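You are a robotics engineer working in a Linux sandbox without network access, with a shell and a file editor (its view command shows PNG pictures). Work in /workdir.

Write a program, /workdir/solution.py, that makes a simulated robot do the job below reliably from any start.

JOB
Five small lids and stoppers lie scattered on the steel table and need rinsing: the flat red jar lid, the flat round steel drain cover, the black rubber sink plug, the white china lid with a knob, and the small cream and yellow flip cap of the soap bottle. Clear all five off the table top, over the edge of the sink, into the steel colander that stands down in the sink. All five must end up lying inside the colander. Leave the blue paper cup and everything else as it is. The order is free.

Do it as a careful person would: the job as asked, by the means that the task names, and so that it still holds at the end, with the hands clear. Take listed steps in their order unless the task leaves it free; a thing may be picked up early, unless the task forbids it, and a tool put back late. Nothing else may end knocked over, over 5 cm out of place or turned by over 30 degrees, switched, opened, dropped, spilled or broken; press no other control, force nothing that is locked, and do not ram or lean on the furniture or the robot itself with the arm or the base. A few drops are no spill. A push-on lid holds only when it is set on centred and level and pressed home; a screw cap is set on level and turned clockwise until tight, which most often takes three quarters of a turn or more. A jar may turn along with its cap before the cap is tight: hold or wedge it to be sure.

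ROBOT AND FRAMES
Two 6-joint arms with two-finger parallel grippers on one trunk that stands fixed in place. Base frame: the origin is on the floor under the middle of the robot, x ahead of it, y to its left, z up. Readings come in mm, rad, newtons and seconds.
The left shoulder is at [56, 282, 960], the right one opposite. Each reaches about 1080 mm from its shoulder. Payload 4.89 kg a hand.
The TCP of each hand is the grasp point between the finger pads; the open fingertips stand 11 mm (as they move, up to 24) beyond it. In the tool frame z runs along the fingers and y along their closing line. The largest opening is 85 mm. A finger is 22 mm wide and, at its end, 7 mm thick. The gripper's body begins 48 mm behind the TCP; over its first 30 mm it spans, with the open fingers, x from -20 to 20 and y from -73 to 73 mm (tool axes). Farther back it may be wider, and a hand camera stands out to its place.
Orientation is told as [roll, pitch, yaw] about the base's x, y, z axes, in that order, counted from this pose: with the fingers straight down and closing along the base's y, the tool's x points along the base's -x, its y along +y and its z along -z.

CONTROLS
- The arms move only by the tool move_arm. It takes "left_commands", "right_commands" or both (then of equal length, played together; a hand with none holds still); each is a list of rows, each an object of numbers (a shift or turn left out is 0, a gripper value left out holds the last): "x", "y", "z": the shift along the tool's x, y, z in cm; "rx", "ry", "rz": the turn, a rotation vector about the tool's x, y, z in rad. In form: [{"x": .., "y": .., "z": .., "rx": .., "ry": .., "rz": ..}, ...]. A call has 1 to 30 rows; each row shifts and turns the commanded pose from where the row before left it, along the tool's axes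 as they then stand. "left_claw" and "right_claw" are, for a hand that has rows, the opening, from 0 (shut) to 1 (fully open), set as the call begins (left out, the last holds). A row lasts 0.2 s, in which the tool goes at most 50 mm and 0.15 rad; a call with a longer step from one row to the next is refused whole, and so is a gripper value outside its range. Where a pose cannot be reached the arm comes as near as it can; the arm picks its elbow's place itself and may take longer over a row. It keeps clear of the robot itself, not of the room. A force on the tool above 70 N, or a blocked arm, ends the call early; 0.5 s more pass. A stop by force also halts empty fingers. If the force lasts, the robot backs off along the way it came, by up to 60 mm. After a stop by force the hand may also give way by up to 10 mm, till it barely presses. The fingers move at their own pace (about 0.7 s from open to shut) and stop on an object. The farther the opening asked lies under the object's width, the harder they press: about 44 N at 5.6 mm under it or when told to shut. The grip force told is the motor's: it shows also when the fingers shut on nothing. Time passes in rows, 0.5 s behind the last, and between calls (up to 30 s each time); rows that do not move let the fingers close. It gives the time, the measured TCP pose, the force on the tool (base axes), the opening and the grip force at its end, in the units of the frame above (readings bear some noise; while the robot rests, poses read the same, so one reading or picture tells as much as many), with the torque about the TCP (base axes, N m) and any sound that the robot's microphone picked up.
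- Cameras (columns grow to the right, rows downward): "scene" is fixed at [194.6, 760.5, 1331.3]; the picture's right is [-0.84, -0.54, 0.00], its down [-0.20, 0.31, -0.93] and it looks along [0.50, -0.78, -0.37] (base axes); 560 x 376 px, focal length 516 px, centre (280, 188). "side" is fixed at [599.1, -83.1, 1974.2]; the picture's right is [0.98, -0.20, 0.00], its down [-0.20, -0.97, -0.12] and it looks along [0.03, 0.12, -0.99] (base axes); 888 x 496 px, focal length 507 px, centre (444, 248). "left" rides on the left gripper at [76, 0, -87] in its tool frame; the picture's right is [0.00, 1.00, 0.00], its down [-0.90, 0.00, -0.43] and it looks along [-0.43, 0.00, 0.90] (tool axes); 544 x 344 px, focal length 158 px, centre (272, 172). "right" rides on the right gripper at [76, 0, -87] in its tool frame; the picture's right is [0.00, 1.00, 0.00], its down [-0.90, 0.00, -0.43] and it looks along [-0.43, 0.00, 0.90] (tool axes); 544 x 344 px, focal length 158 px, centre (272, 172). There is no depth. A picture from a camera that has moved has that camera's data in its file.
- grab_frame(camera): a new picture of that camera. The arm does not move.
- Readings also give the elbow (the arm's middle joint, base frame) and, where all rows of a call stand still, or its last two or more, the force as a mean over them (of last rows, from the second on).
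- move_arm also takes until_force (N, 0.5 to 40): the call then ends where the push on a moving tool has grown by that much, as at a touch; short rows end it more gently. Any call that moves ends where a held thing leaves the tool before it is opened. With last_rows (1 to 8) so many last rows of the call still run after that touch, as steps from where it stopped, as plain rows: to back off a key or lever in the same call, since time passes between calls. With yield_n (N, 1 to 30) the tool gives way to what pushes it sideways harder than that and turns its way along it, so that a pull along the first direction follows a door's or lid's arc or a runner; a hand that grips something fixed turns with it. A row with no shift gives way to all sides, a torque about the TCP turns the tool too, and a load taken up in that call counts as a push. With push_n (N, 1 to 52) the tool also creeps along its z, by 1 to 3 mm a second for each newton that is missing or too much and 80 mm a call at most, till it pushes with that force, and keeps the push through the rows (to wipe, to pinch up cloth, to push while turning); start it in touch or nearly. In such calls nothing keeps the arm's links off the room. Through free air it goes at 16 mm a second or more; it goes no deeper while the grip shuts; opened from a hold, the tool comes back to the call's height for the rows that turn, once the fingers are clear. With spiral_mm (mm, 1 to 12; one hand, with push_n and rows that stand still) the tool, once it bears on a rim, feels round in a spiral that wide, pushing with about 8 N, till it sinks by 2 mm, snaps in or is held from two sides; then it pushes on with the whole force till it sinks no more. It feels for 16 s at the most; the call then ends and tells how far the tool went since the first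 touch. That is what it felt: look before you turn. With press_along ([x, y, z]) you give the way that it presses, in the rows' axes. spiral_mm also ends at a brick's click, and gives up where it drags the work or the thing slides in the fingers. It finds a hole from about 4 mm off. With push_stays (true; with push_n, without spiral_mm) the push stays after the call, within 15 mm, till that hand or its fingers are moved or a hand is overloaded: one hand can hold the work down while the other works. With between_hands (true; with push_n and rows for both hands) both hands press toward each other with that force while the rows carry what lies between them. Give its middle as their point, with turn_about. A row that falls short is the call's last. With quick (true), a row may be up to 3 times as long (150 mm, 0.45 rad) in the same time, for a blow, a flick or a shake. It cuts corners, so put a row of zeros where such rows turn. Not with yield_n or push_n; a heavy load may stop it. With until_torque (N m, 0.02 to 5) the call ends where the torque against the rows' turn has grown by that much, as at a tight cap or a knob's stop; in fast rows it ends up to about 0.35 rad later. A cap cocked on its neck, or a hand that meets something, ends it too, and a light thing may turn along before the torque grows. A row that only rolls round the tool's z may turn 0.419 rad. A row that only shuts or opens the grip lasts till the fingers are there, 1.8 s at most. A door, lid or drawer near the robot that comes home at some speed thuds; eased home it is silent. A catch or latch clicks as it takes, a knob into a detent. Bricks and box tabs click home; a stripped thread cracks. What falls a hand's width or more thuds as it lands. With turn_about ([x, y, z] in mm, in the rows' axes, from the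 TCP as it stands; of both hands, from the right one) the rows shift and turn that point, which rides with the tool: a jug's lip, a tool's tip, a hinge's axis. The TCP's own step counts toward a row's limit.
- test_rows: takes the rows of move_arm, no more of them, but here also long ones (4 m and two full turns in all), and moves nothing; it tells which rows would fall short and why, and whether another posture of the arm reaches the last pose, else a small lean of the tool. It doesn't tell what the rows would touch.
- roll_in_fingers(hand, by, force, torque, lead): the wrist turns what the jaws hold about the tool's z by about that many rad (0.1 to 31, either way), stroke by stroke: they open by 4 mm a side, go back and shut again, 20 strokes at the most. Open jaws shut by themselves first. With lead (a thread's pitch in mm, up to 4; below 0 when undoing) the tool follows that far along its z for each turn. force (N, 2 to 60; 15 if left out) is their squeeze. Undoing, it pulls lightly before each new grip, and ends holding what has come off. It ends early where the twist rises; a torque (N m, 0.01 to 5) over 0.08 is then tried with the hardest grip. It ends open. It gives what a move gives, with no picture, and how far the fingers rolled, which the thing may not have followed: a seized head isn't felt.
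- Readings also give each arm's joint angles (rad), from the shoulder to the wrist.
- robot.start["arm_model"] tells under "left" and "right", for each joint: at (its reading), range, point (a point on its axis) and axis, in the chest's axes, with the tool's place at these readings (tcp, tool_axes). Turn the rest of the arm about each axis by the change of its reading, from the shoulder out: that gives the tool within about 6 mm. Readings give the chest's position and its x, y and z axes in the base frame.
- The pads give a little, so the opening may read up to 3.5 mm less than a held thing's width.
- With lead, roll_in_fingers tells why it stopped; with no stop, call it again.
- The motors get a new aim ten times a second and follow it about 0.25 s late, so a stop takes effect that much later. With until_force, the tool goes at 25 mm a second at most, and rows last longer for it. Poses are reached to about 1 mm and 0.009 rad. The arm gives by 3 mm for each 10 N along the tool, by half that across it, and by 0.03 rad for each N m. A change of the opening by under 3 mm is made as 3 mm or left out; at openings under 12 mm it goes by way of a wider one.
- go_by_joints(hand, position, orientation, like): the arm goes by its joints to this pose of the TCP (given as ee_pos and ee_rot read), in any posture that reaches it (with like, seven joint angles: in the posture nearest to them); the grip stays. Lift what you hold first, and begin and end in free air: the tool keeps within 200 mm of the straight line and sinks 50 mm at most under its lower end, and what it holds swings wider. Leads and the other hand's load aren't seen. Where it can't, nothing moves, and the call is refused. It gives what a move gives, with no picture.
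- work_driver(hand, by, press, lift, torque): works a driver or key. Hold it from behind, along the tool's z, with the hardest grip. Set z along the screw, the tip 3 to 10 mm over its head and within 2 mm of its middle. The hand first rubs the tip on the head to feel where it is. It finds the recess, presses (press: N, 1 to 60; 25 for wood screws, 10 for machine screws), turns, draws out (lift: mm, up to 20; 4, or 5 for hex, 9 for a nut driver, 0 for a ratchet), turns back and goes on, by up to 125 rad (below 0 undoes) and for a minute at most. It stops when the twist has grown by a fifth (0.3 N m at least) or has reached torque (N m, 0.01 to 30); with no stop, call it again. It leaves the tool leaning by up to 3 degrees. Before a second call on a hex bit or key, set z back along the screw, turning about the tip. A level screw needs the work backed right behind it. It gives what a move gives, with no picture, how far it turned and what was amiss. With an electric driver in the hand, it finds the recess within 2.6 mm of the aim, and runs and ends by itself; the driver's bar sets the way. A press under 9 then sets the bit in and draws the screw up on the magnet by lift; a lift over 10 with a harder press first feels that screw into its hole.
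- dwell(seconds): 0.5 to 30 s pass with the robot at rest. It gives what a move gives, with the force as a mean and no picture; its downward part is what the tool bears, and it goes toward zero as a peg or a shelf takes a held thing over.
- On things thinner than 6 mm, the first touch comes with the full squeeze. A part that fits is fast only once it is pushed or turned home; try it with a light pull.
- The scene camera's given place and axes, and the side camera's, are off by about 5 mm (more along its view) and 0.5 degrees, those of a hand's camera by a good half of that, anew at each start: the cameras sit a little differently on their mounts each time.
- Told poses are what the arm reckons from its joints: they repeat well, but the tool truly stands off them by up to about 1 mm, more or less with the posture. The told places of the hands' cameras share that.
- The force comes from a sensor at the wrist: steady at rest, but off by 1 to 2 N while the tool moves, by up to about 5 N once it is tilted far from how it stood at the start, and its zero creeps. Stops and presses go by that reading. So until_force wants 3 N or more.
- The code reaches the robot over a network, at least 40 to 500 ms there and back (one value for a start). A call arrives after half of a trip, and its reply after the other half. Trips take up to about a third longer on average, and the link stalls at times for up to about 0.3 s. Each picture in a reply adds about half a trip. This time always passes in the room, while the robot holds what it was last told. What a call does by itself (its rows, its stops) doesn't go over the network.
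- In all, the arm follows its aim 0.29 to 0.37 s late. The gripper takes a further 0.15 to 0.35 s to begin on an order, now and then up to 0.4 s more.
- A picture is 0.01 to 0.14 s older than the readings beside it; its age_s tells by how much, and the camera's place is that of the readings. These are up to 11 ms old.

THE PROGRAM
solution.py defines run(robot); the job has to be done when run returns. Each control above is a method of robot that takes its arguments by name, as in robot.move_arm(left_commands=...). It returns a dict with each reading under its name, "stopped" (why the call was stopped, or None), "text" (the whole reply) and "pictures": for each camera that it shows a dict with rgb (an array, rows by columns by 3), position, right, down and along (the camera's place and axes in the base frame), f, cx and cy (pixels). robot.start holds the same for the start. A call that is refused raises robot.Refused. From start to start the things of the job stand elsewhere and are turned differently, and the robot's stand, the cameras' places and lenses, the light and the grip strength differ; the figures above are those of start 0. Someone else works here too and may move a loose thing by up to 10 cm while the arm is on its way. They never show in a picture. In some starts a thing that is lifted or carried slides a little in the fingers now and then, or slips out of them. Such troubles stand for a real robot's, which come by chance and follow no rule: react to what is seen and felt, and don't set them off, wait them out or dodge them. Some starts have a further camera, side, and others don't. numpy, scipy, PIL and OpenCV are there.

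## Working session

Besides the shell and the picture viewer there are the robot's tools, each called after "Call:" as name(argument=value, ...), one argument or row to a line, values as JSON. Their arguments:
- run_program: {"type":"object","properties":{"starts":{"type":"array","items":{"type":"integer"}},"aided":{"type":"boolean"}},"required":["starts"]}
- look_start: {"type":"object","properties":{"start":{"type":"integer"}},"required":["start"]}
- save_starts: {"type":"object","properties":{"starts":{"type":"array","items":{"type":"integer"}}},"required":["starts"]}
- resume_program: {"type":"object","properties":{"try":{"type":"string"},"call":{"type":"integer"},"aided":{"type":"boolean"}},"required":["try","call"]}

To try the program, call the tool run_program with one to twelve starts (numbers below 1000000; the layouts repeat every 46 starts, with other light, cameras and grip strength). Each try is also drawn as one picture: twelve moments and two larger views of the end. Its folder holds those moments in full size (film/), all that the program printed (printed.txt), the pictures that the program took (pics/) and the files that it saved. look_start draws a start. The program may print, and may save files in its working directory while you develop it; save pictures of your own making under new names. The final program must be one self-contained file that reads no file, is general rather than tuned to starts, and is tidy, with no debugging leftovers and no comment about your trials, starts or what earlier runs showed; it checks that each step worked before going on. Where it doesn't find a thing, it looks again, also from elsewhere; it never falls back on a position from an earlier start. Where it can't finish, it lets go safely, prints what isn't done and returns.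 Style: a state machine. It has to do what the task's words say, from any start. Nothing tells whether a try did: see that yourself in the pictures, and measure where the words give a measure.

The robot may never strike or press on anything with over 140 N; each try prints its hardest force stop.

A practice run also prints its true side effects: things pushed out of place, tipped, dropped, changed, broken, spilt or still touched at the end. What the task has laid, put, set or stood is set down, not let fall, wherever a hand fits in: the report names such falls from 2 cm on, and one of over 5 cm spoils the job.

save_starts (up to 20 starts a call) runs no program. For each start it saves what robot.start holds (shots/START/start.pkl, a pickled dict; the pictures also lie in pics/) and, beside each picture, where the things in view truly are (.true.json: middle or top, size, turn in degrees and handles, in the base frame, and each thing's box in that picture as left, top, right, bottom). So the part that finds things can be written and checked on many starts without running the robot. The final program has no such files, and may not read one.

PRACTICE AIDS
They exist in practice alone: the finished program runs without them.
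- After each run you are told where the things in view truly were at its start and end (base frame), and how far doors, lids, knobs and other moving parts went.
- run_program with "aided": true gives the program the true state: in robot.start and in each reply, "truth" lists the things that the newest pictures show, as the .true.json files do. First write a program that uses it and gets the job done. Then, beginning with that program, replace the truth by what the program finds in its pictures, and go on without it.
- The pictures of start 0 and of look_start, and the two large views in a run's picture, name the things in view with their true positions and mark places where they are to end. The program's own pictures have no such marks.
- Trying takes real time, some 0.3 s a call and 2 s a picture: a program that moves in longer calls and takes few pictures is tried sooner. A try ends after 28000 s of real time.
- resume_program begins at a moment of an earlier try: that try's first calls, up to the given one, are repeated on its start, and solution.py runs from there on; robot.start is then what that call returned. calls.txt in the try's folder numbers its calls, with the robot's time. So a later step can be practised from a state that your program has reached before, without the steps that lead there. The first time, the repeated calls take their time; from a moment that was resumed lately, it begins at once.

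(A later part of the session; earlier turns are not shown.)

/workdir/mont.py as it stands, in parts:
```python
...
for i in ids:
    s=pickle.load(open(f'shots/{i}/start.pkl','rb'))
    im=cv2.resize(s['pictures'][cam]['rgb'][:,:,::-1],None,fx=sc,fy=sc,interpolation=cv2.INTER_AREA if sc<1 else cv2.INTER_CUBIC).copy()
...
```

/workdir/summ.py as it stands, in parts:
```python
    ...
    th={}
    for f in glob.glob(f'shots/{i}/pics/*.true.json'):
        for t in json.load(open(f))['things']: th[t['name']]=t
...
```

View /workdir/tmp/m_side.png

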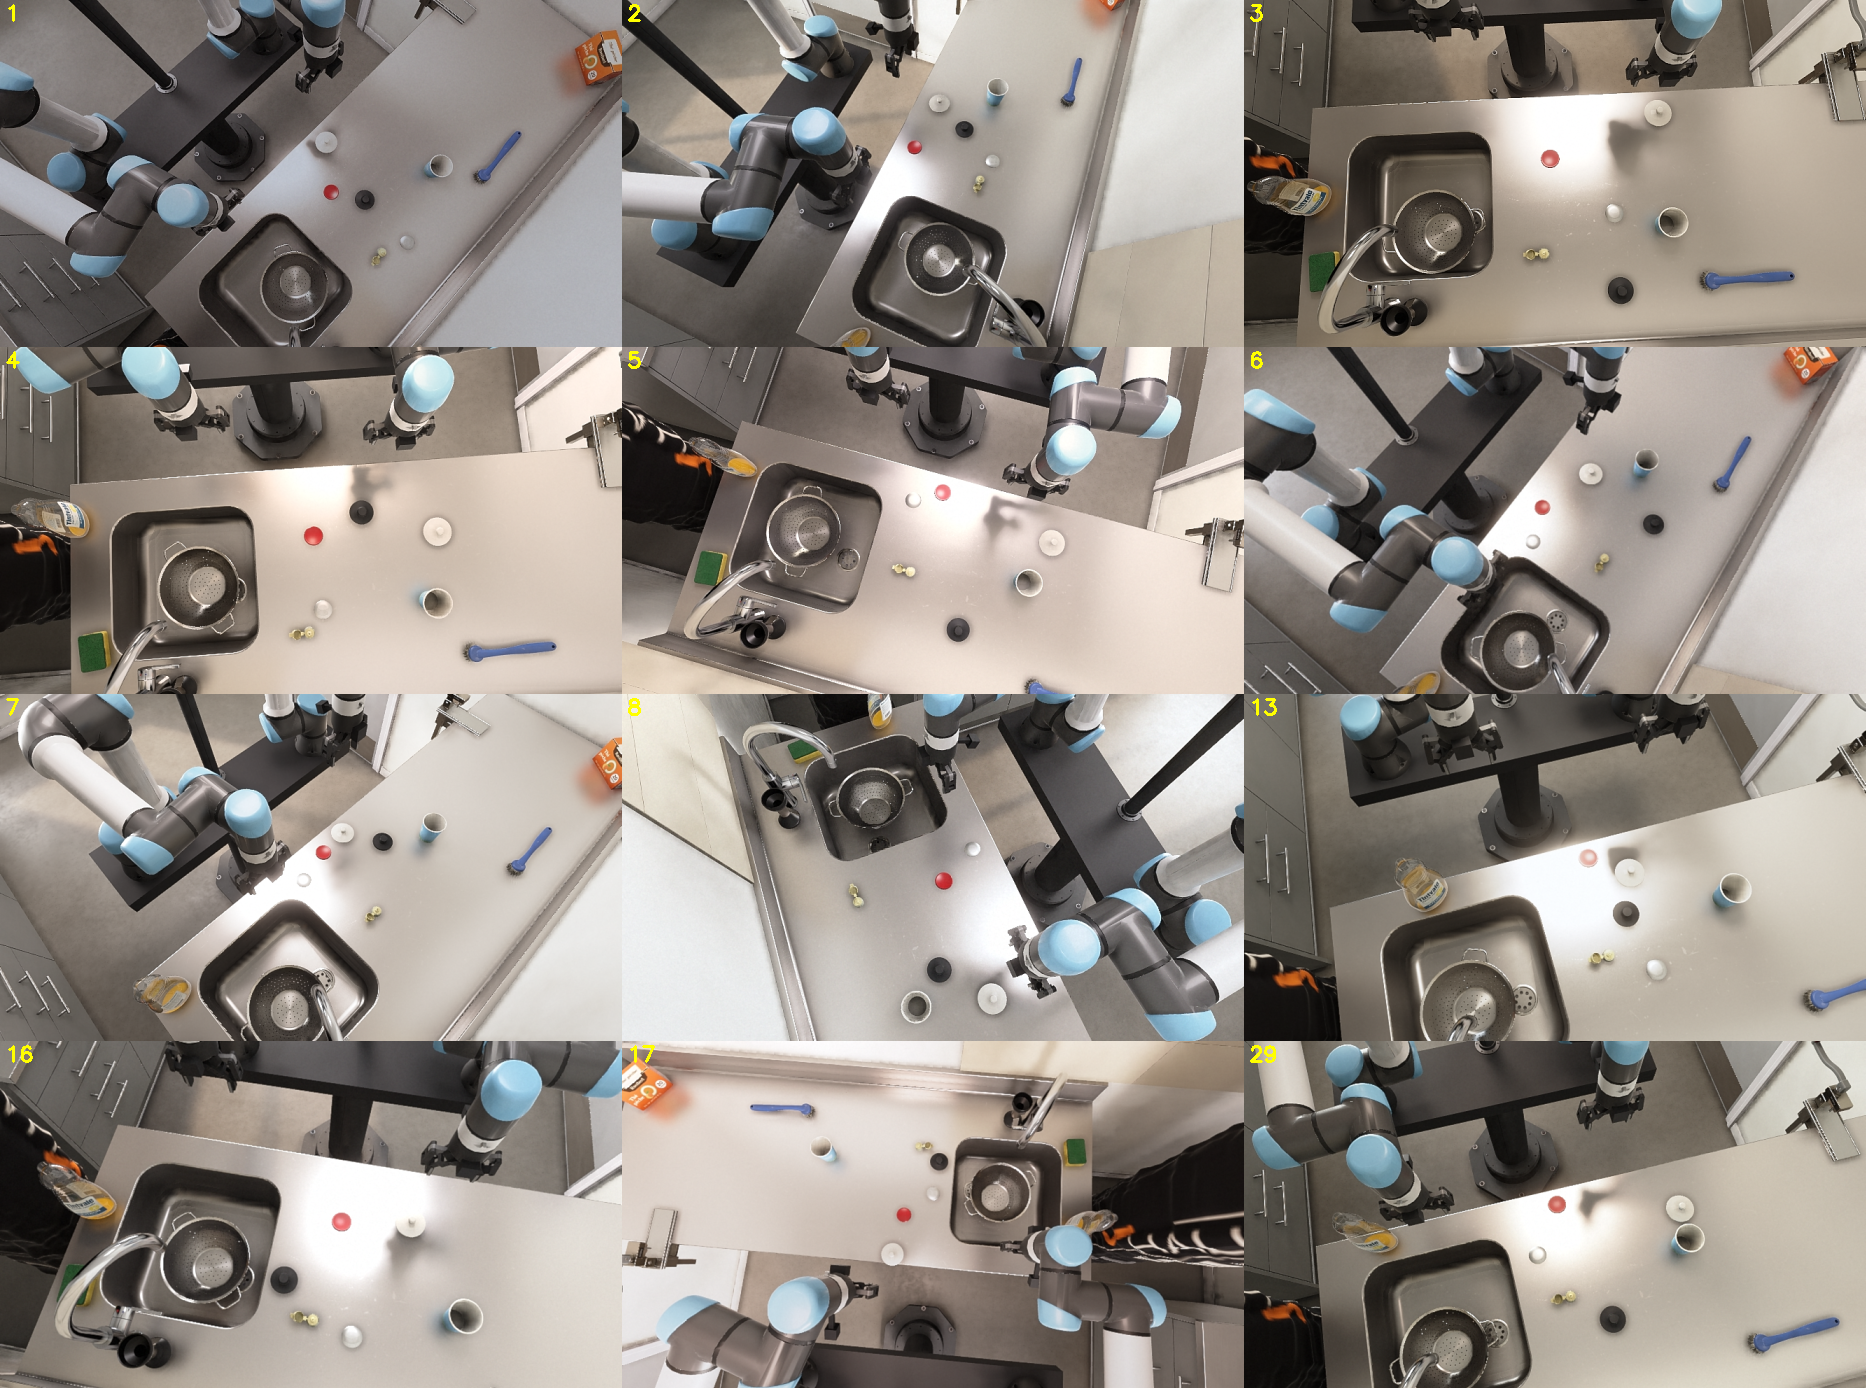

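View /workdir/tmp/m_scene.png

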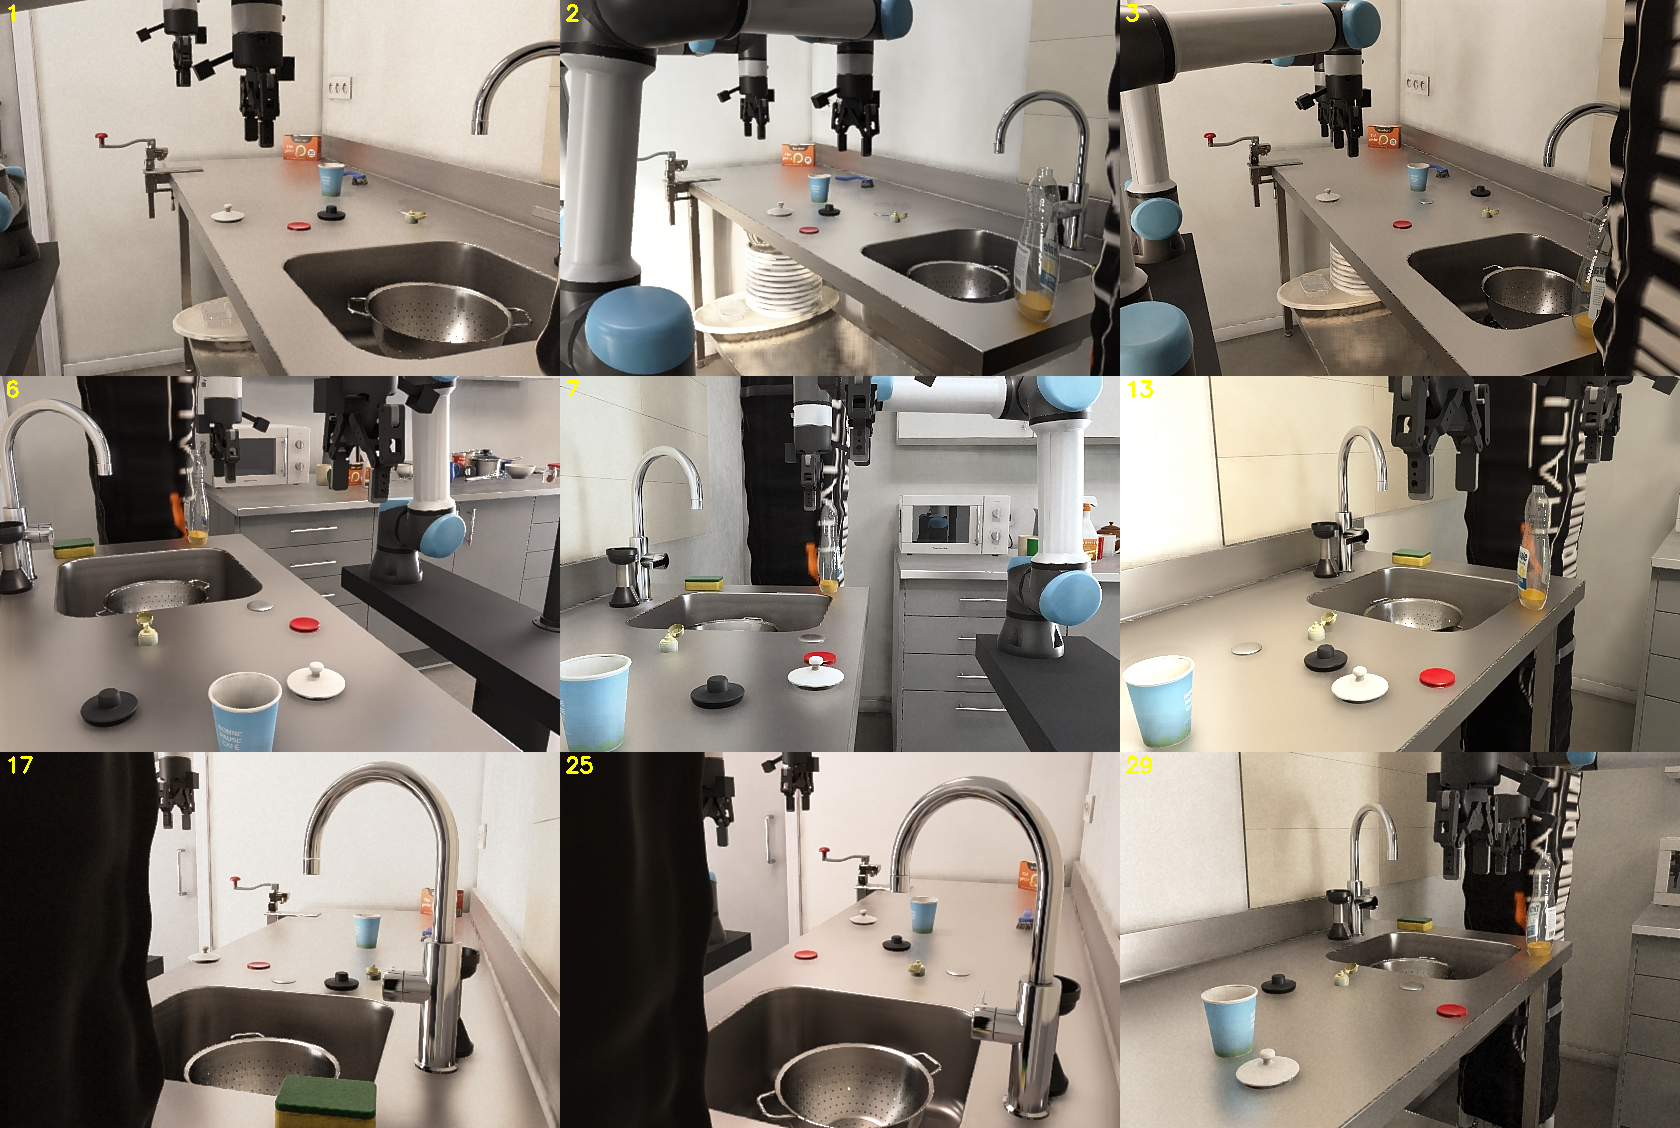

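```bash
cd /workdir; cat > solution.py <<'E'
import time, pickle
import numpy as np
from scipy.spatial.transform import Rotation as Rot
R0=np.diag([-1.,1,-1])
def pose(r,h): return np.array(r[h+'_ee_pos'],float), Rot.from_euler('xyz',r[h+'_ee_rot']).as_matrix()@R0
def ori(yaw=0,lean=0,roll=0): return Rot.from_euler('ZYX',[yaw,-lean,roll]).as_matrix()@R0
class B:
    def __init__(s,robot): s.robot=robot; s.r=robot.start; s.log=[]
    def go(s,h,p,R=None,claw=None,step=45,**kw):
        p0,Ra=pose(s.r,h); R=Ra if R is None else R; p=np.array(p,float)
        rv=Rot.from_matrix(Ra.T@R).as_rotvec()
        n=int(max(1,np.ceil(np.linalg.norm(p-p0)/step),np.ceil(np.linalg.norm(rv)/0.14)))
        rows=[]
        for i in range(n):
            Ri=Ra@Rot.from_rotvec(rv*i/n).as_matrix(); d=Ri.T@(p-p0)/n/10
            rows.append(dict(zip(['x','y','z','rx','ry','rz'],map(float,[*d,*(rv/n)]))))
        a={h+'_commands':rows}
        if claw is not None: a[h+'_claw']=claw
        t=time.time(); s.r=s.robot.move_arm(**a,**kw)
        print('go',h,p,'->',s.r[h+'_ee_pos'],s.r[h+'_ee_rot'],'F',s.r[h+'_ft_force'],'w',s.r[h+'_width'],s.r['stopped'],list(s.r['pictures']),'clock',s.r['clock'],'real %.1f'%(time.time()-t))
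        s.log.append(s.r)
    def pic(s,c):
        t=time.time(); r=s.robot.grab_frame(camera=c); s.log.append(r); print('pic',c,list(r),'real %.1f'%(time.time()-t)); return r
def run(robot):
    b=B(robot)
    print([a for a in dir(robot) if not a.startswith('_')])
    b.go('left',[650,300,1130],ori())
    print(b.r['text']); print(list(b.r))
    b.pic('left')
    b.go('left',[850,250,1130],ori(0,0.1))
    b.pic('left')
    b.go('left',[868,179,1000],ori(0,0))
    b.pic('left')
    b.go('left',[700,0+150,1020],ori(0,0))
    b.pic('left')
    for w in (1,0.8,0.65,0.5,0.35,0.2,0.0):
        b.go('left',[780,50,950],ori(0,0),claw=w)
        b.go('left',[780,50,950],ori(0,0),claw=w)
        b.go('left',[780,50,905],ori(0,0),step=4,until_force=4)
        if w==0.65: print(b.r['text'])
    b.go('left',[600,350,1150],ori(0,0),claw=1)
    b.go('right',[700,-230,1130],ori(0,0))
    b.pic('right'); b.pic('scene'); b.pic('side')
    print(robot.test_rows(right_commands=[{'x':-50}]))
    pickle.dump(b.log,open('log.pkl','wb'))
E
```

```text
(no output)
```

Call:
run_program(
  starts=[0],
  aided=true,
)

```text
start 0: the program ran to its end; ended at 52 s after 35 calls; force stops 0; side effects: none; picture: runs/003_start0/film.png
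truly, at the start (base frame, mm): sink plug middle [722.0, 183.0, 918.0], turned 8.0 degrees; colander middle [774.0, -260.0, 775.0], turned 71.0 degrees; sugar bowl lid middle [616.0, 323.0, 922.0], turned 62.0 degrees; soap bottle cap middle [878.0, 50.0, 918.0], turned -90.0 degrees; red jar lid middle [618.0, 80.0, 907.0], turned -90.0 degrees; steel drain cover middle [868.0, 179.0, 907.0], turned -22.0 degrees; paper cup middle [818.0, 380.0, 947.0], turned -90.0 degrees
truly, at the end (base frame, mm): sink plug middle [722.0, 183.0, 918.0], turned 8.0 degrees; colander middle [774.0, -260.0, 775.0], turned 71.0 degrees; sugar bowl lid middle [616.0, 323.0, 922.0], turned 62.0 degrees; soap bottle cap middle [878.0, 50.0, 918.0], turned -90.0 degrees; red jar lid middle [618.0, 80.0, 907.0], turned -90.0 degrees; steel drain cover middle [868.0, 179.0, 907.0], turned -22.0 degrees; tap spout middle [932.0, -314.0, 1200.0], turned to 0.0 degrees (shut 0.0, open 140.0); tap lever middle [947.0, -305.0, 1003.0], turned to 0.0 degrees (shut 0.0, open 42.0); paper cup middle [818.0, 380.0, 947.0], turned -90.0 degrees; tap temperature knob middle [958.0, -353.0, 1003.0], turned to -0.0 degrees (shut 0.0, open 90.0); dish soap bottle middle [690.0, -553.0, 1029.0], turned 49.0 degrees; soap bottle flip lid middle [878.0, 14.0, 927.0], turned to 152.0 degrees (shut 0.0, open 165.0); sink overflow tube middle [1027.0, -293.0, 971.0], turned -76.0 degrees; sponge middle [912.0, -524.0, 920.0]
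truly, parts that move: soap bottle flip lid turns from 0 (shut) to 165 (open) degrees: 152 at the start, 152 to 152 on the way, 152 at the end; tap lever turns from 0 (shut) to 42 (open) degrees: 0 at the start, 0 to 0 on the way, 0 at the end; tap temperature knob turns from 0 (shut) to 90 (open) degrees: -0 at the start, -0 to -0 on the way, -0 at the end; tap spout turns from 0 (shut) to 140 (open) degrees: 0 at the start, 0 to 0 on the way, 0 at the end
here)', 'truth': [{'name': 'sink plug', 'centre': [722.0, 183.0, 918.0], 'size': [68.0, 68.0, 29.0], 'yaw': 8.0, 'tilt': 0, 'foot_top_z': [904.0, 933.0], 'handles': [[722.0, 183.0, 925.0]]}, {'name': 'colander', 'centre': [774.0, -260.0, 775.0], 'size': [300.0, 236.0, 125.0], 'yaw': 71.0, 'tilt': 0, 'foot_top_z': [713.0, 838.0], 'handles': [[823.0, -121.0, 834.0], [725.0, -399.0, 834.0]]}, {'name': 'sugar bowl lid', 'centre': [616.0, 323.0, 922.0], 'size': [78.0, 78.0, 36.0], 'yaw': 62.0, 'tilt': 0, 'foot_top_z': [904.0, 940.0], 'handles': [[616.0, 323.0, 936.0]]}, {'name': 'soap bottle cap', 'centre': [878.0, 50.0, 918.0], 'size': [30.0, 30.0, 29.0], 'yaw': -90.0, 'tilt': 0, 'foot_top_z': [904.0, 933.0]}, {'name': 'red jar lid', 'centre': [618.0, 80.0, 907.0], 'size': [53.0, 53.0, 7.0], 'yaw': -90.0, 'tilt': 0, 'foot_top_z': [904.0, 911.0]}, {'name': 'steel drain cover', 'centre': [868.0, 179.0, 907.0], 'size': [49.0, 49.0, 6.0], 'yaw': -22.0, 'tilt': 0, 'foot_top_z': [904.0, 910.0]}, {'name': 'tap spout', 'centre': [932.0, -314.0, 1200.0], 'handles': [[832.0, -265.0, 1169.0]], 'moves': 'turns', 'axis': [0.0, 0.0, 1.0], 'pivot': [1014.0, -353.0, 904.0], 'now': 0.0, 'shut_open': [0.0, 140.0]}, {'name': 'tap lever', 'centre': [947.0, -305.0, 1003.0], 'handles': [[947.0, -291.0, 1003.0]], 'moves': 'turns', 'axis': [0.0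, 0.0, 1.0], 'pivot': [950.0, -339.0, 1003.0], 'now': 0.0, 'shut_open': [0.0, 42.0]}, {'name': 'paper cup', 'centre': [818.0, 380.0, 947.0], 'size': [71.0, 71.0, 85.0], 'yaw': -90.0, 'tilt': 0, 'foot_top_z': [904.0, 989.0]}, {'name': 'tap temperature knob', 'centre': [958.0, -353.0, 1003.0], 'handles': [[957.0, -353.0, 1003.0]], 'moves': 'turns', 'axis': [1.0, 0.0, 0.0], 'pivot': [1014.0, -353.0, 1003.0], 'now': -0.0, 'shut_open': [0.0, 90.0]}, {'name': 'dish soap bottle', 'centre': [690.0, -553.0, 1029.0], 'size': [103.0, 59.0, 250.0], 'yaw': 49.0, 'tilt': 0, 'foot_top_z': [904.0, 1154.0]}, {'name': 'soap bottle flip lid', 'centre': [878.0, 14.0, 927.0], 'handles': [[878.0, 0.0, 930.0]], 'moves': 'turns', 'axis': [1.0, 0.0, 0.0], 'pivot': [878.0, 32.0, 924.0], 'now': 152.0, 'shut_open': [0.0, 165.0]}, {'name': 'sink overflow tube', 'centre': [1027.0, -293.0, 971.0], 'size': [69.0, 69.0, 135.0], 'yaw': -76.0, 'tilt': 0, 'foot_top_z': [904.0, 1039.0]}, {'name': 'sponge', 'centre': [912.0, -524.0, 920.0], 'corners': [[960.0, -549.0, 933.0], [953.0, -490.0, 907.0], [864.0, -499.0, 907.0], [871.0, -558.0, 907.0]], 'top_z': 936.0}], 'pictures': {}}
```

```bash
cd /workdir; ls runs/003_start0 runs/003_start0/pics | head -80; cut -c1-400 runs/003_start0/printed.txt | head -120; cat runs/003_start0/calls.txt | head
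```

```text
runs/003_start0:
calls.txt
film
film.png
log.pkl
pics
printed.txt
solution.py

runs/003_start0/pics:
000_left.json
000_left.png
000_right.json
000_right.png
000_scene.json
000_scene.png
000_side.json
000_side.png
002_left.json
002_left.png
004_left.json
004_left.png
007_left.json
007_left.png
009_left.json
009_left.png
041_right.json
041_right.png
042_scene.json
042_scene.png
043_side.json
043_side.png
['Refused', 'start']
go left [ 650.  300. 1130.] -> [649.9, 300.3, 1129.9] [0.0, 0.005, -0.002] F [-0.4, 0.3, -0.5] w 85.2 None [] clock 1.6 real 0.7
clock: 1.6
left_ee_pos: [649.9, 300.3, 1129.9]
left_ee_rot: [0.0, 0.005, -0.002]
left_ft_force: [-0.4, 0.3, -0.5]
left_wrist_torque: [-0.05, -0.06, -0.01]
left_width: 85.2
left_gripper_force: 0.1
left_joint angles: [-0.024, 0.227, 0.0, 1.347, 1.569, 1.571, -0.024]
left_elbow: [155.9, 415.0, 1373.9]
right_ee_pos: [453.2, -140.9, 1219.2]
right_ee_rot: [0.0, -0.002, 0.0]
right_ft_force: [-0.3, 0.5, -0.5]
right_wrist_torque: [-0.07, -0.05, -0.01]
right_width: 85.2
right_gripper_force: 0.1
right_joint angles: [0.337, -0.051, 0.0, 1.424, 1.375, 1.571, 0.337]
right_elbow: [37.0, -420.1, 1383.9]
left joints allow a turn about the tool's z of: [2.967, -2.967]
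chest position: [-0.1, 0.1, 960.0]
chest axes: [[1.0, -0.0001, -0.0001], [0.0001, 1.0, 0.0], [0.0001, 0.0, 1.0]]
['stopped', 'text', 'clock', 'left_ee_pos', 'left_ee_rot', 'left_ft_force', 'left_wrist_torque', 'left_width', 'left_gripper_force', 'left_joint angles', 'left_elbow', 'right_ee_pos', 'right_ee_rot', 'right_ft_force', 'right_wrist_torque', 'right_width', 'right_gripper_force', 'right_joint angles', 'right_elbow', "left joints allow a turn about the tool's z of", 'chest position', 'chest axes', 'tr
pic left ['stopped', 'text', 'taken', 'truth', 'pictures'] real 0.4
go left [ 850.  250. 1130.] -> [850.2, 250.5, 1130.8] [0.003, -0.101, 0.0] F [-0.6, -0.2, 0.0] w 85.2 None [] clock 3.8 real 1.0
pic left ['stopped', 'text', 'taken', 'truth', 'pictures'] real 0.4
go left [ 868.  179. 1000.] -> [868.9, 178.7, 1001.2] [-0.002, -0.007, 0.002] F [0.2, 0.8, -0.1] w 85.2 None [] clock 5.7 real 0.8
pic left ['stopped', 'text', 'taken', 'truth', 'pictures'] real 0.5
go left [ 700.  150. 1020.] -> [699.6, 150.3, 1019.6] [-0.002, 0.002, 0.002] F [-0.4, 0.3, 0.4] w 85.2 None [] clock 7.7 real 0.8
pic left ['stopped', 'text', 'taken', 'truth', 'pictures'] real 0.4
go left [780.  50. 950.] -> [779.8, 49.7, 950.3] [0.0, 0.005, 0.0] F [-0.6, 0.6, -0.3] w 85.2 None [] clock 9.6 real 0.7
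go left [780.  50. 950.] -> [780.7, 50.2, 949.9] [0.003, -0.004, 0.002] F [-0.7, 0.4, 0.2] w 85.2 None [] clock 10.7 real 0.4
go left [780.  50. 905.] -> [779.8, 50.3, 914.1] [0.002, -0.002, 0.002] F [0.4, -0.4, 0.9] w 85.2 stopped in row 12 (left hand): the force on the tool changed by as much as was asked; the commanded pose now lies on the row's line, as far along as the tool got [] clock 13.8 real 1.2
go left [780.  50. 950.] -> [779.8, 50.1, 949.6] [-0.002, 0.005, -0.007] F [-0.6, 0.6, -0.6] w 68.4 None [] clock 15.5 real 0.7
go left [780.  50. 950.] -> [779.6, 50.0, 950.6] [0.002, -0.002, 0.002] F [-0.4, 0.8, -0.4] w 68.4 None [] clock 16.6 real 0.4
go left [780.  50. 905.] -> [780.3, 49.4, 920.1] [0.002, -0.002, 0.0] F [-0.2, 0.8, 1.7] w 68.4 stopped in row 10 (left hand): the force on the tool changed by as much as was asked; the commanded pose now lies on the row's line, as far along as the tool got [] clock 19.3 real 1.2
go left [780.  50. 950.] -> [780.2, 50.8, 949.9] [-0.003, 0.003, 0.002] F [-0.6, 0.6, -0.5] w 55.2 None [] clock 21.1 real 0.9
go left [780.  50. 950.] -> [779.7, 49.3, 949.5] [0.002, -0.004, 0.002] F [-0.3, 0.8, -0.9] w 55.2 None [] clock 22.2 real 0.4
go left [780.  50. 905.] -> [779.8, 50.2, 923.3] [0.002, -0.004, 0.002] F [0.1, 0.2, 1.3] w 55.2 stopped in row 10 (left hand): the force on the tool changed by as much as was asked; the commanded pose now lies on the row's line, as far along as the tool got [] clock 24.8 real 1.1
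clock: 24.8
left_ee_pos: [779.8, 50.2, 923.3]
left_ee_rot: [0.002, -0.004, 0.002]
left_ft_force: [0.1, 0.2, 1.3]
left_wrist_torque: [-0.02, 0.01, 0.0]
left_width: 55.2
left_gripper_force: 0.0
left_joint angles: [0.309, 0.831, 0.0, 0.949, 1.784, 1.573, 0.311]
left_elbow: [357.0, 318.0, 1246.1]
right_ee_pos: [453.0, -140.8, 1219.2]
right_ee_rot: [0.0, -0.002, 0.0]
right_ft_force: [0.3, 0.3, 0.1]
right_wrist_torque: [-0.04, 0.04, -0.01]
right_width: 85.2
right_gripper_force: 0.0
right_joint angles: [0.337, -0.051, 0.0, 1.424, 1.375, 1.571, 0.337]
right_elbow: [37.1, -419.9, 1384.0]
left joints allow a turn about the tool's z of: [3.316, -2.618]
chest position: [-0.2, 0.1, 960.0]
chest axes: [[1.0, 0.0, 0.0], [0.0, 1.0, 0.0], [0.0, 0.0, 1.0]]
stopped in row 10 (left hand): the force on the tool changed by as much as was asked; the commanded pose now lies on the row's line, as far along as the tool got
go left [780.  50. 950.] -> [780.0, 50.4, 950.2] [-0.004, 0.005, -0.009] F [0.2, 0.4, -0.3] w 42.5 None [] clock 26.5 real 0.9
go left [780.  50. 950.] -> [779.8, 50.3, 950.1] [0.0, -0.002, 0.0] F [-0.6, 0.4, -0.4] w 42.5 None [] clock 27.6 real 0.5
go left [780.  50. 905.] -> [780.0, 50.1, 925.5] [0.001, -0.002, 0.0] F [-0.3, 0.5, 1.3] w 42.5 stopped in row 9 (left hand): the force on the tool changed by as much as was asked; the commanded pose now lies on the row's line, as far along as the tool got [] clock 30.1 real 1.1
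go left [780.  50. 950.] -> [779.9, 50.4, 949.5] [0.001, -0.002, 0.0] F [0.1, 0.2, -0.1] w 29.3 None [] clock 31.8 real 0.9
go left [780.  50. 950.] -> [780.5, 49.6, 950.8] [-0.003, 0.005, 0.0] F [0.3, 0.6, -0.4] w 29.3 None [] clock 32.9 real 0.5
go left [780.  50. 905.] -> [780.4, 49.5, 927.0] [-0.003, 0.005, 0.0] F [-0.6, 0.2, 1.4] w 29.3 stopped in row 9 (left hand): the force on the tool changed by as much as was asked; the commanded pose now lies on the row's line, as far along as the tool got [] clock 35.3 real 1.1
go left [780.  50. 950.] -> [779.6, 50.5, 949.8] [0.002, -0.002, 0.0] F [0.0, 0.5, -1.1] w 17.3 None [] clock 37.1 real 0.9
go left [780.  50. 950.] -> [780.1, 49.4, 949.9] [0.002, -0.002, 0.0] F [-0.3, 1.2, -0.6] w 17.3 None [] clock 38.1 real 0.5
go left [780.  50. 905.] -> [780.0, 49.4, 927.4] [0.002, -0.002, 0.0] F [0.3, 1.0, 1.0] w 17.3 stopped in row 8 (left hand): the force on the tool changed by as much as was asked; the commanded pose now lies on the row's line, as far along as the tool got [] clock 40.5 real 1.1
go left [780.  50. 950.] -> [779.9, 49.8, 950.0] [-0.003, 0.005, 0.0] F [-0.2, -0.3, -0.5] w 0.0 None [] clock 42.3 real 1.0
go left [780.  50. 950.] -> [779.8, 49.7, 949.9] [0.002, -0.002, 0.0] F [0.1, 0.3, -0.4] w 0.0 None [] clock 43.3 real 0.6
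go left [780.  50. 905.] -> [780.4, 49.9, 927.1] [0.002, 0.0, 0.0] F [-0.1, 1.3, 1.2] w 0.0 stopped in row 9 (left hand): the force on the tool changed by as much as was asked; the commanded pose now lies on the row's line, as far along as the tool got [] clock 45.7 real 1.4
go left [ 600.  350. 1150.] -> [598.7, 350.7, 1148.2] [-0.005, -0.009, 0.0] F [-0.2, -0.1, -0.1] w 85.2 None [] clock 48.6 real 1.5
go right [ 700. -230. 1130.] -> [699.9, -230.7, 1130.0] [0.0, 0.0, 0.0] F [0.0, 0.1, -0.9] w 85.2 None [] clock 50.8 real 1.1
pic right ['stopped', 'text', 'taken', 'truth', 'pictures'] real 0.6
pic scene ['stopped', 'text', 'taken', 'truth', 'pictures'] real 0.4
pic side ['stopped', 'text', 'taken', 'truth', 'pictures'] real 0.7
{'stopped': None, 'text': 'right hand would fall short: row 1 (row 1: joint 3 at its end (1 is at the shoulder); short by 345.0 mm and 0.0 rad; no clear posture reaches the last pose from here)', 'right hand would fall short': 'row 1 (row 1: joint 3 at its end (1 is at the shoulder); short by 345.0 mm and 0.0 rad; no clear posture reaches the last pose from here)', 'truth': [{'name': 'sink plug', 
1 1.6 s move_arm
2 1.8 s grab_frame
3 3.8 s move_arm
4 4.0 s grab_frame
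5 5.7 s move_arm
6 5.9 s grab_frame
7 7.7 s move_arm
8 7.8 s grab_frame
9 9.6 s move_arm
10 10.7 s move_arm
```

```bash
cd /workdir; cat > grid.py <<'E'
import sys,cv2,numpy as np
out=sys.argv[1]; cols=int(sys.argv[2]); sc=float(sys.argv[3]); ims=[]
for f in sys.argv[4:]:
    im=cv2.imread(f); im=cv2.resize(im,None,fx=sc,fy=sc,interpolation=cv2.INTER_CUBIC if sc>1 else cv2.INTER_AREA)
    cv2.putText(im,f.split('/')[-1][:-4]+' '+(f.split('/')[1] if f.count('/')>1 else ''),(5,16),0,0.5,(0,255,255),1); ims.append(im)
H=max(i.shape[0] for i in ims); W=max(i.shape[1] for i in ims)
ims=[cv2.copyMakeBorder(i,0,H-i.shape[0],0,W-i.shape[1],0) for i in ims]
while len(ims)%cols: ims.append(ims[0]*0)
cv2.imwrite(out,np.vstack([np.hstack(ims[i:i+cols]) for i in range(0,len(ims),cols)]))
E
p=runs/003_start0/pics; python3 grid.py tmp/a.png 2 1.7 $p/002_left.png $p/004_left.png $p/007_left.png $p/009_left.png $p/041_right.png $p/042_scene.png
```

```text
(no output)
```

View /workdir/tmp/a.png

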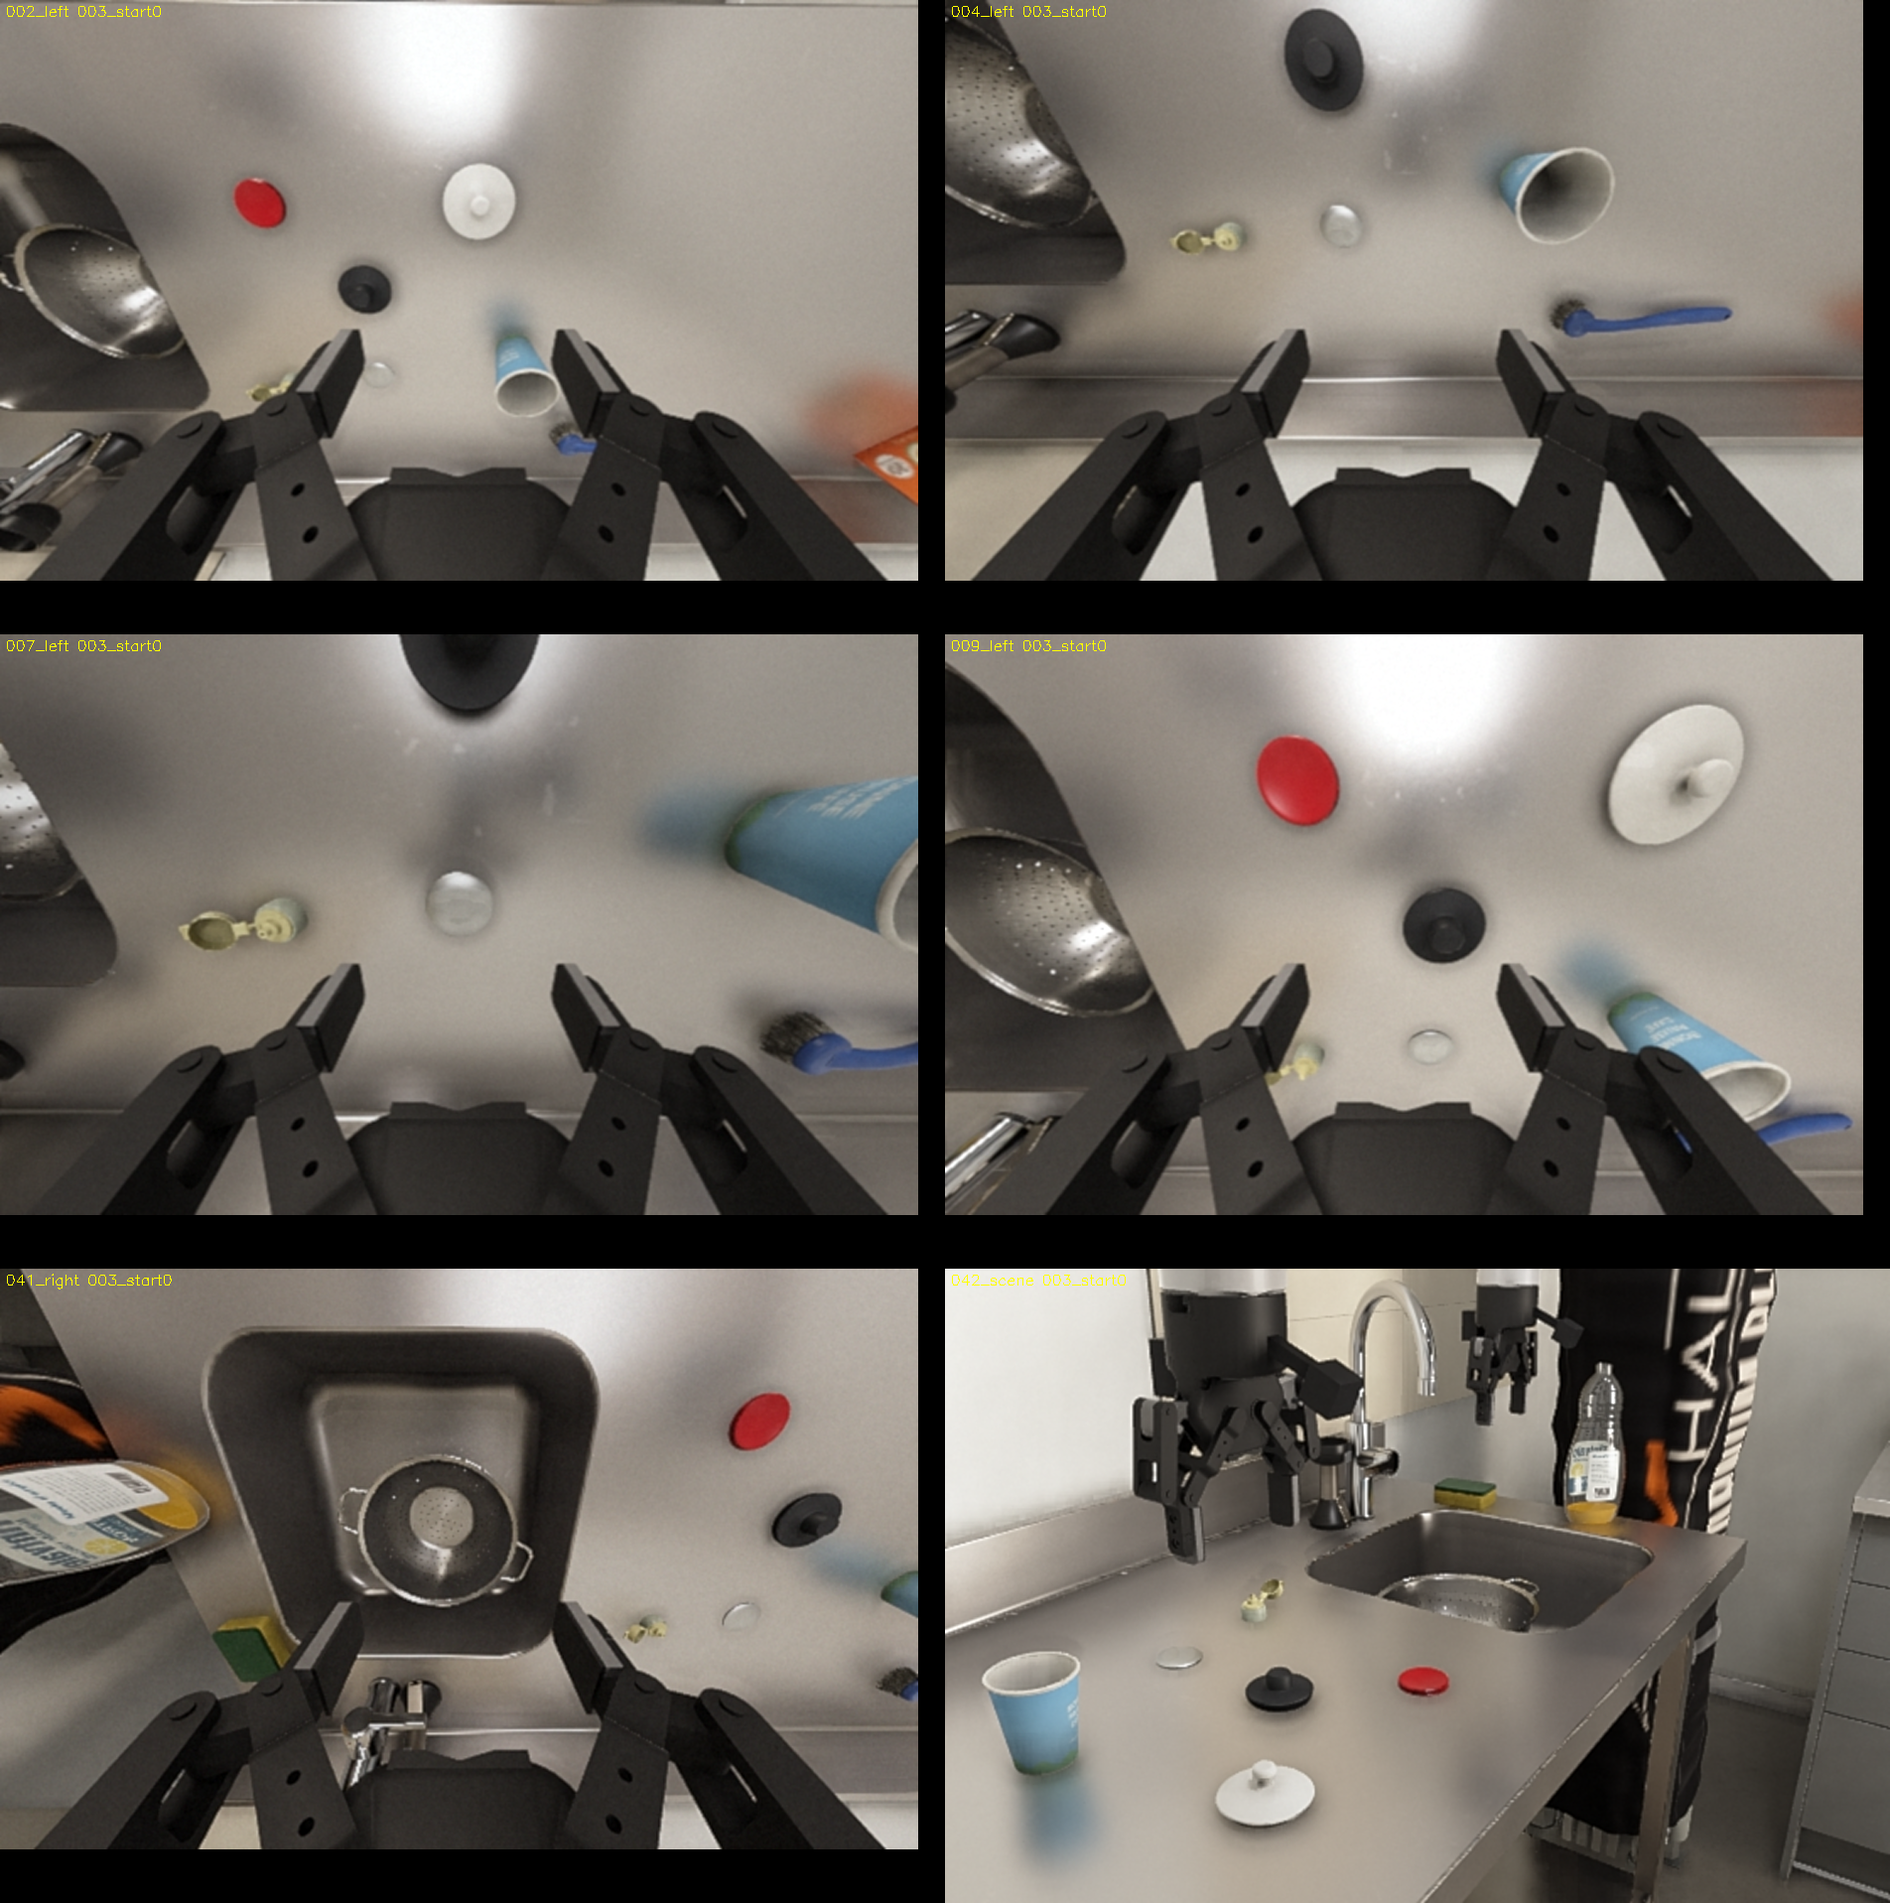

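```bash
cd /workdir; cat > dev.py <<'E'
import json,pickle,glob,numpy as np,cv2
def load(f):
    j=json.load(open(f[:-4]+'.json')); p={k:(np.array(v) if isinstance(v,list) else v) for k,v in j.items()}
    p['rgb']=cv2.imread(f)[:,:,::-1].copy(); return p
def proj(p,X):
    d=np.asarray(X,float)-p['position']; z=d@p['along']
    return np.stack([p['cx']+p['f']*(d@p['right'])/z,p['cy']+p['f']*(d@p['down'])/z],-1)
def ray(p,u,v): return p['along']+(u-p['cx'])/p['f']*p['right']+(v-p['cy'])/p['f']*p['down']
def rect(p,x0,x1,y0,y1,z,s=1.):
    X,Y=np.meshgrid(np.arange(x0,x1,s),np.arange(y0,y1,s),indexing='ij')
    uv=proj(p,np.stack([X,Y,X*0+z],-1)).astype('f4')-0.5
    return cv2.remap(p['rgb'],uv[...,0],uv[...,1],cv2.INTER_CUBIC)
def vplane(p,o,d,a0,a1,z0,z1,s=1.):
    Z,A=np.meshgrid(np.arange(z1,z0,-s),np.arange(a0,a1,s),indexing='ij')
    uv=proj(p,np.stack([o[0]+A*d[0],o[1]+A*d[1],Z],-1)).astype('f4')-0.5
    im=cv2.remap(p['rgb'],uv[...,0],uv[...,1],cv2.INTER_CUBIC)
    return im
def gridl(im,a0,b0,s,step,sb=1):
    im=im.copy()
    for c in range(im.shape[1]):
        a=a0+c*s
        if abs(a/step-round(a/step))*step<s/2: im[:,c]=im[:,c]*0.6+np.array([0,100,0]); cv2.putText(im,str(int(round(a))),(c,10),0,0.35,(255,0,0))
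    for r in range(im.shape[0]):
        b=b0+sb*r*s
        if abs(b/step-round(b/step))*step<s/2: im[r]=im[r]*0.6+np.array([0,100,0]); cv2.putText(im,str(int(round(b))),(0,r),0,0.35,(255,0,0))
    return im
def save(f,im): cv2.imwrite(f,im[:,:,::-1] if im.ndim==3 else im)
def shot(i): return pickle.load(open(f'shots/{i}/start.pkl','rb'))
def truth(i):
    th={}
    for f in glob.glob(f'shots/{i}/pics/*.true.json'):
        for t in json.load(open(f))['things']: th[t['name']]=t
    return th
E
python3 - <<'E'
from dev import *
p=load('runs/003_start0/pics/041_right.png')
a=gridl(rect(p,450,1100,-650,0,904,1),-650,450,1,50)
d=np.array([-182,88.]);d/=np.linalg.norm(d)
ims=[a]
for i in (17,6):
    t=truth(i); o=t['tap spout']['pivot']; p=shot(i)['pictures']['scene']
    ims.append(gridl(vplane(p,o,d,-50,250,890,1280,0.6),-50,1280,0.6,25,-1))
H=650
save('tmp/a.png',np.hstack([i[:H] for i in ims]))
E
```

```text
(no output)
```

View /workdir/tmp/a.png

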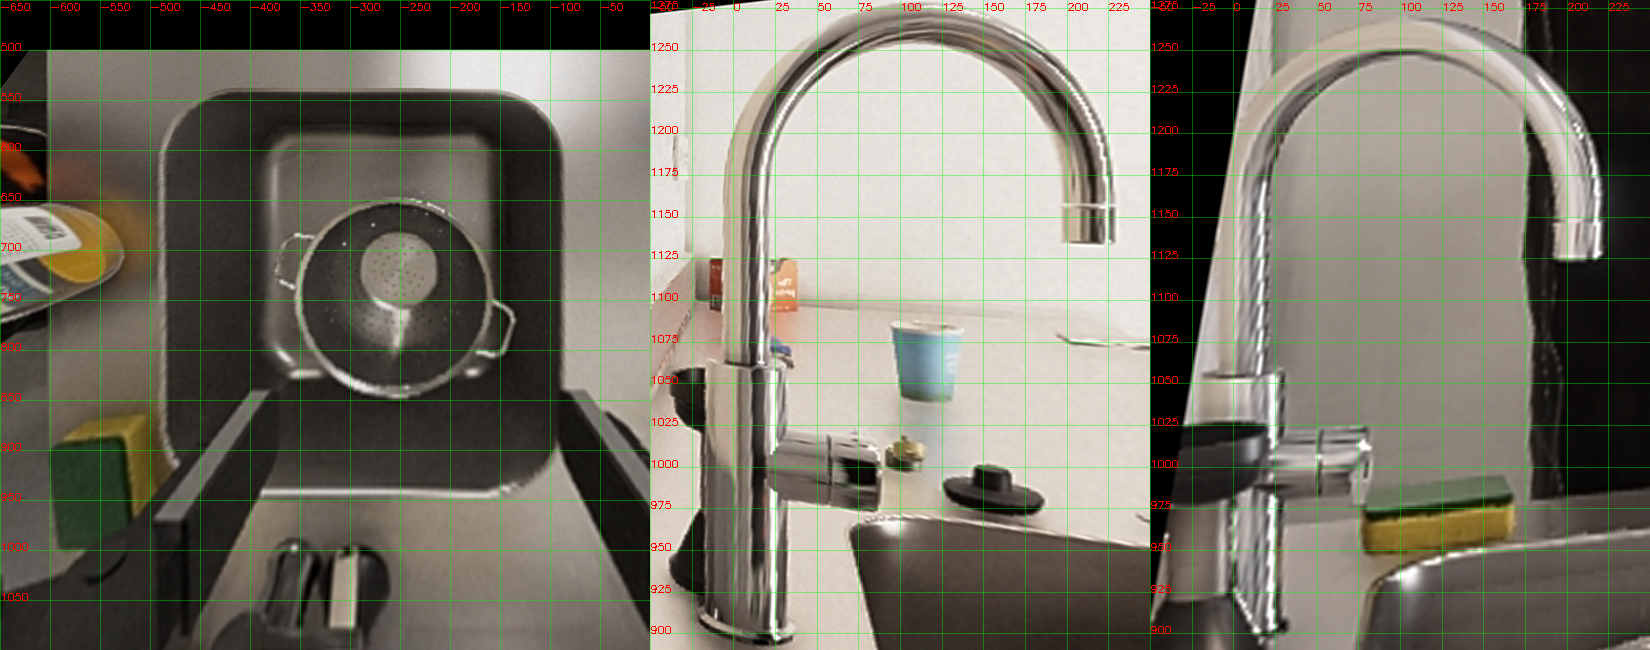

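```bash
cd /workdir; cat > solution.py <<'E'
import time, pickle
import numpy as np
from scipy.spatial.transform import Rotation as Rot
R0=np.diag([-1.,1,-1])
def pose(r,h): return np.array(r[h+'_ee_pos'],float), Rot.from_euler('xyz',r[h+'_ee_rot']).as_matrix()@R0
def ori(yaw=0,lean=0,roll=0): return Rot.from_euler('ZYX',[yaw,-lean,roll]).as_matrix()@R0
class B:
    def __init__(s,robot): s.robot=robot; s.r=robot.start; s.log=[('start',robot.start)]; s.cmd={h:pose(s.r,h) for h in ('left','right')}
    def go(s,h,p,R=None,claw=None,step=45,**kw):
        p0,Ra=s.cmd[h]; R=Ra if R is None else R; p=np.array(p,float)
        rv=Rot.from_matrix(Ra.T@R).as_rotvec()
        n=int(max(1,np.ceil(np.linalg.norm(p-p0)/step),np.ceil(np.linalg.norm(rv)/0.14)))
        rows=[]
        for i in range(n):
            Ri=Ra@Rot.from_rotvec(rv*i/n).as_matrix(); d=Ri.T@(p-p0)/n/10
            rows.append(dict(zip(['x','y','z','rx','ry','rz'],map(float,[*d,*(rv/n)]))))
        a={h+'_commands':rows}
        if claw is not None: a[h+'_claw']=claw
        s.r=s.robot.move_arm(**a,**kw); s.cmd[h]=(p,R)
        if s.r['stopped']: s.cmd[h]=pose(s.r,h); print('STOP',s.r['stopped'])
        s.log.append(('move',s.r))
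    def pic(s,c,tag):
        r=s.robot.grab_frame(camera=c); s.log.append((tag,r))
def run(robot):
    b=B(robot)
    p=b.cmd['right'][0]; b.go('right',[p[0],p[1],1220])
    b.go('right',[600,-150,1220],ori()); b.pic('right','R1')
    b.go('right',[680,-280,1220],ori()); b.pic('right','R2')
    b.go('right',[700,-280,1220],ori(0,0.35)); b.pic('right','R3')
    b.go('right',[720,-100,1200],ori(-0.6,0.2)); b.pic('right','R4')
    b.go('right',[720,-20,1120],ori(0,0.1)); b.pic('right','R5')
    b.go('right',[560,-200,1220],ori())
    b.go('left',[580,150,1150],ori()); b.pic('left','L1')
    b.go('left',[600,400,1150],ori()); b.pic('left','L2')
    b.go('left',[840,400,1150],ori(0,0.3)); b.pic('left','L3')
    b.go('left',[840,120,1150],ori(0,0.3)); b.pic('left','L4')
    b.go('left',[720,250,1150],ori(0,0.1)); b.pic('left','L5')
    pickle.dump(b.log,open('log.pkl','wb'))
    import os
E
```

```text
(no output)
```

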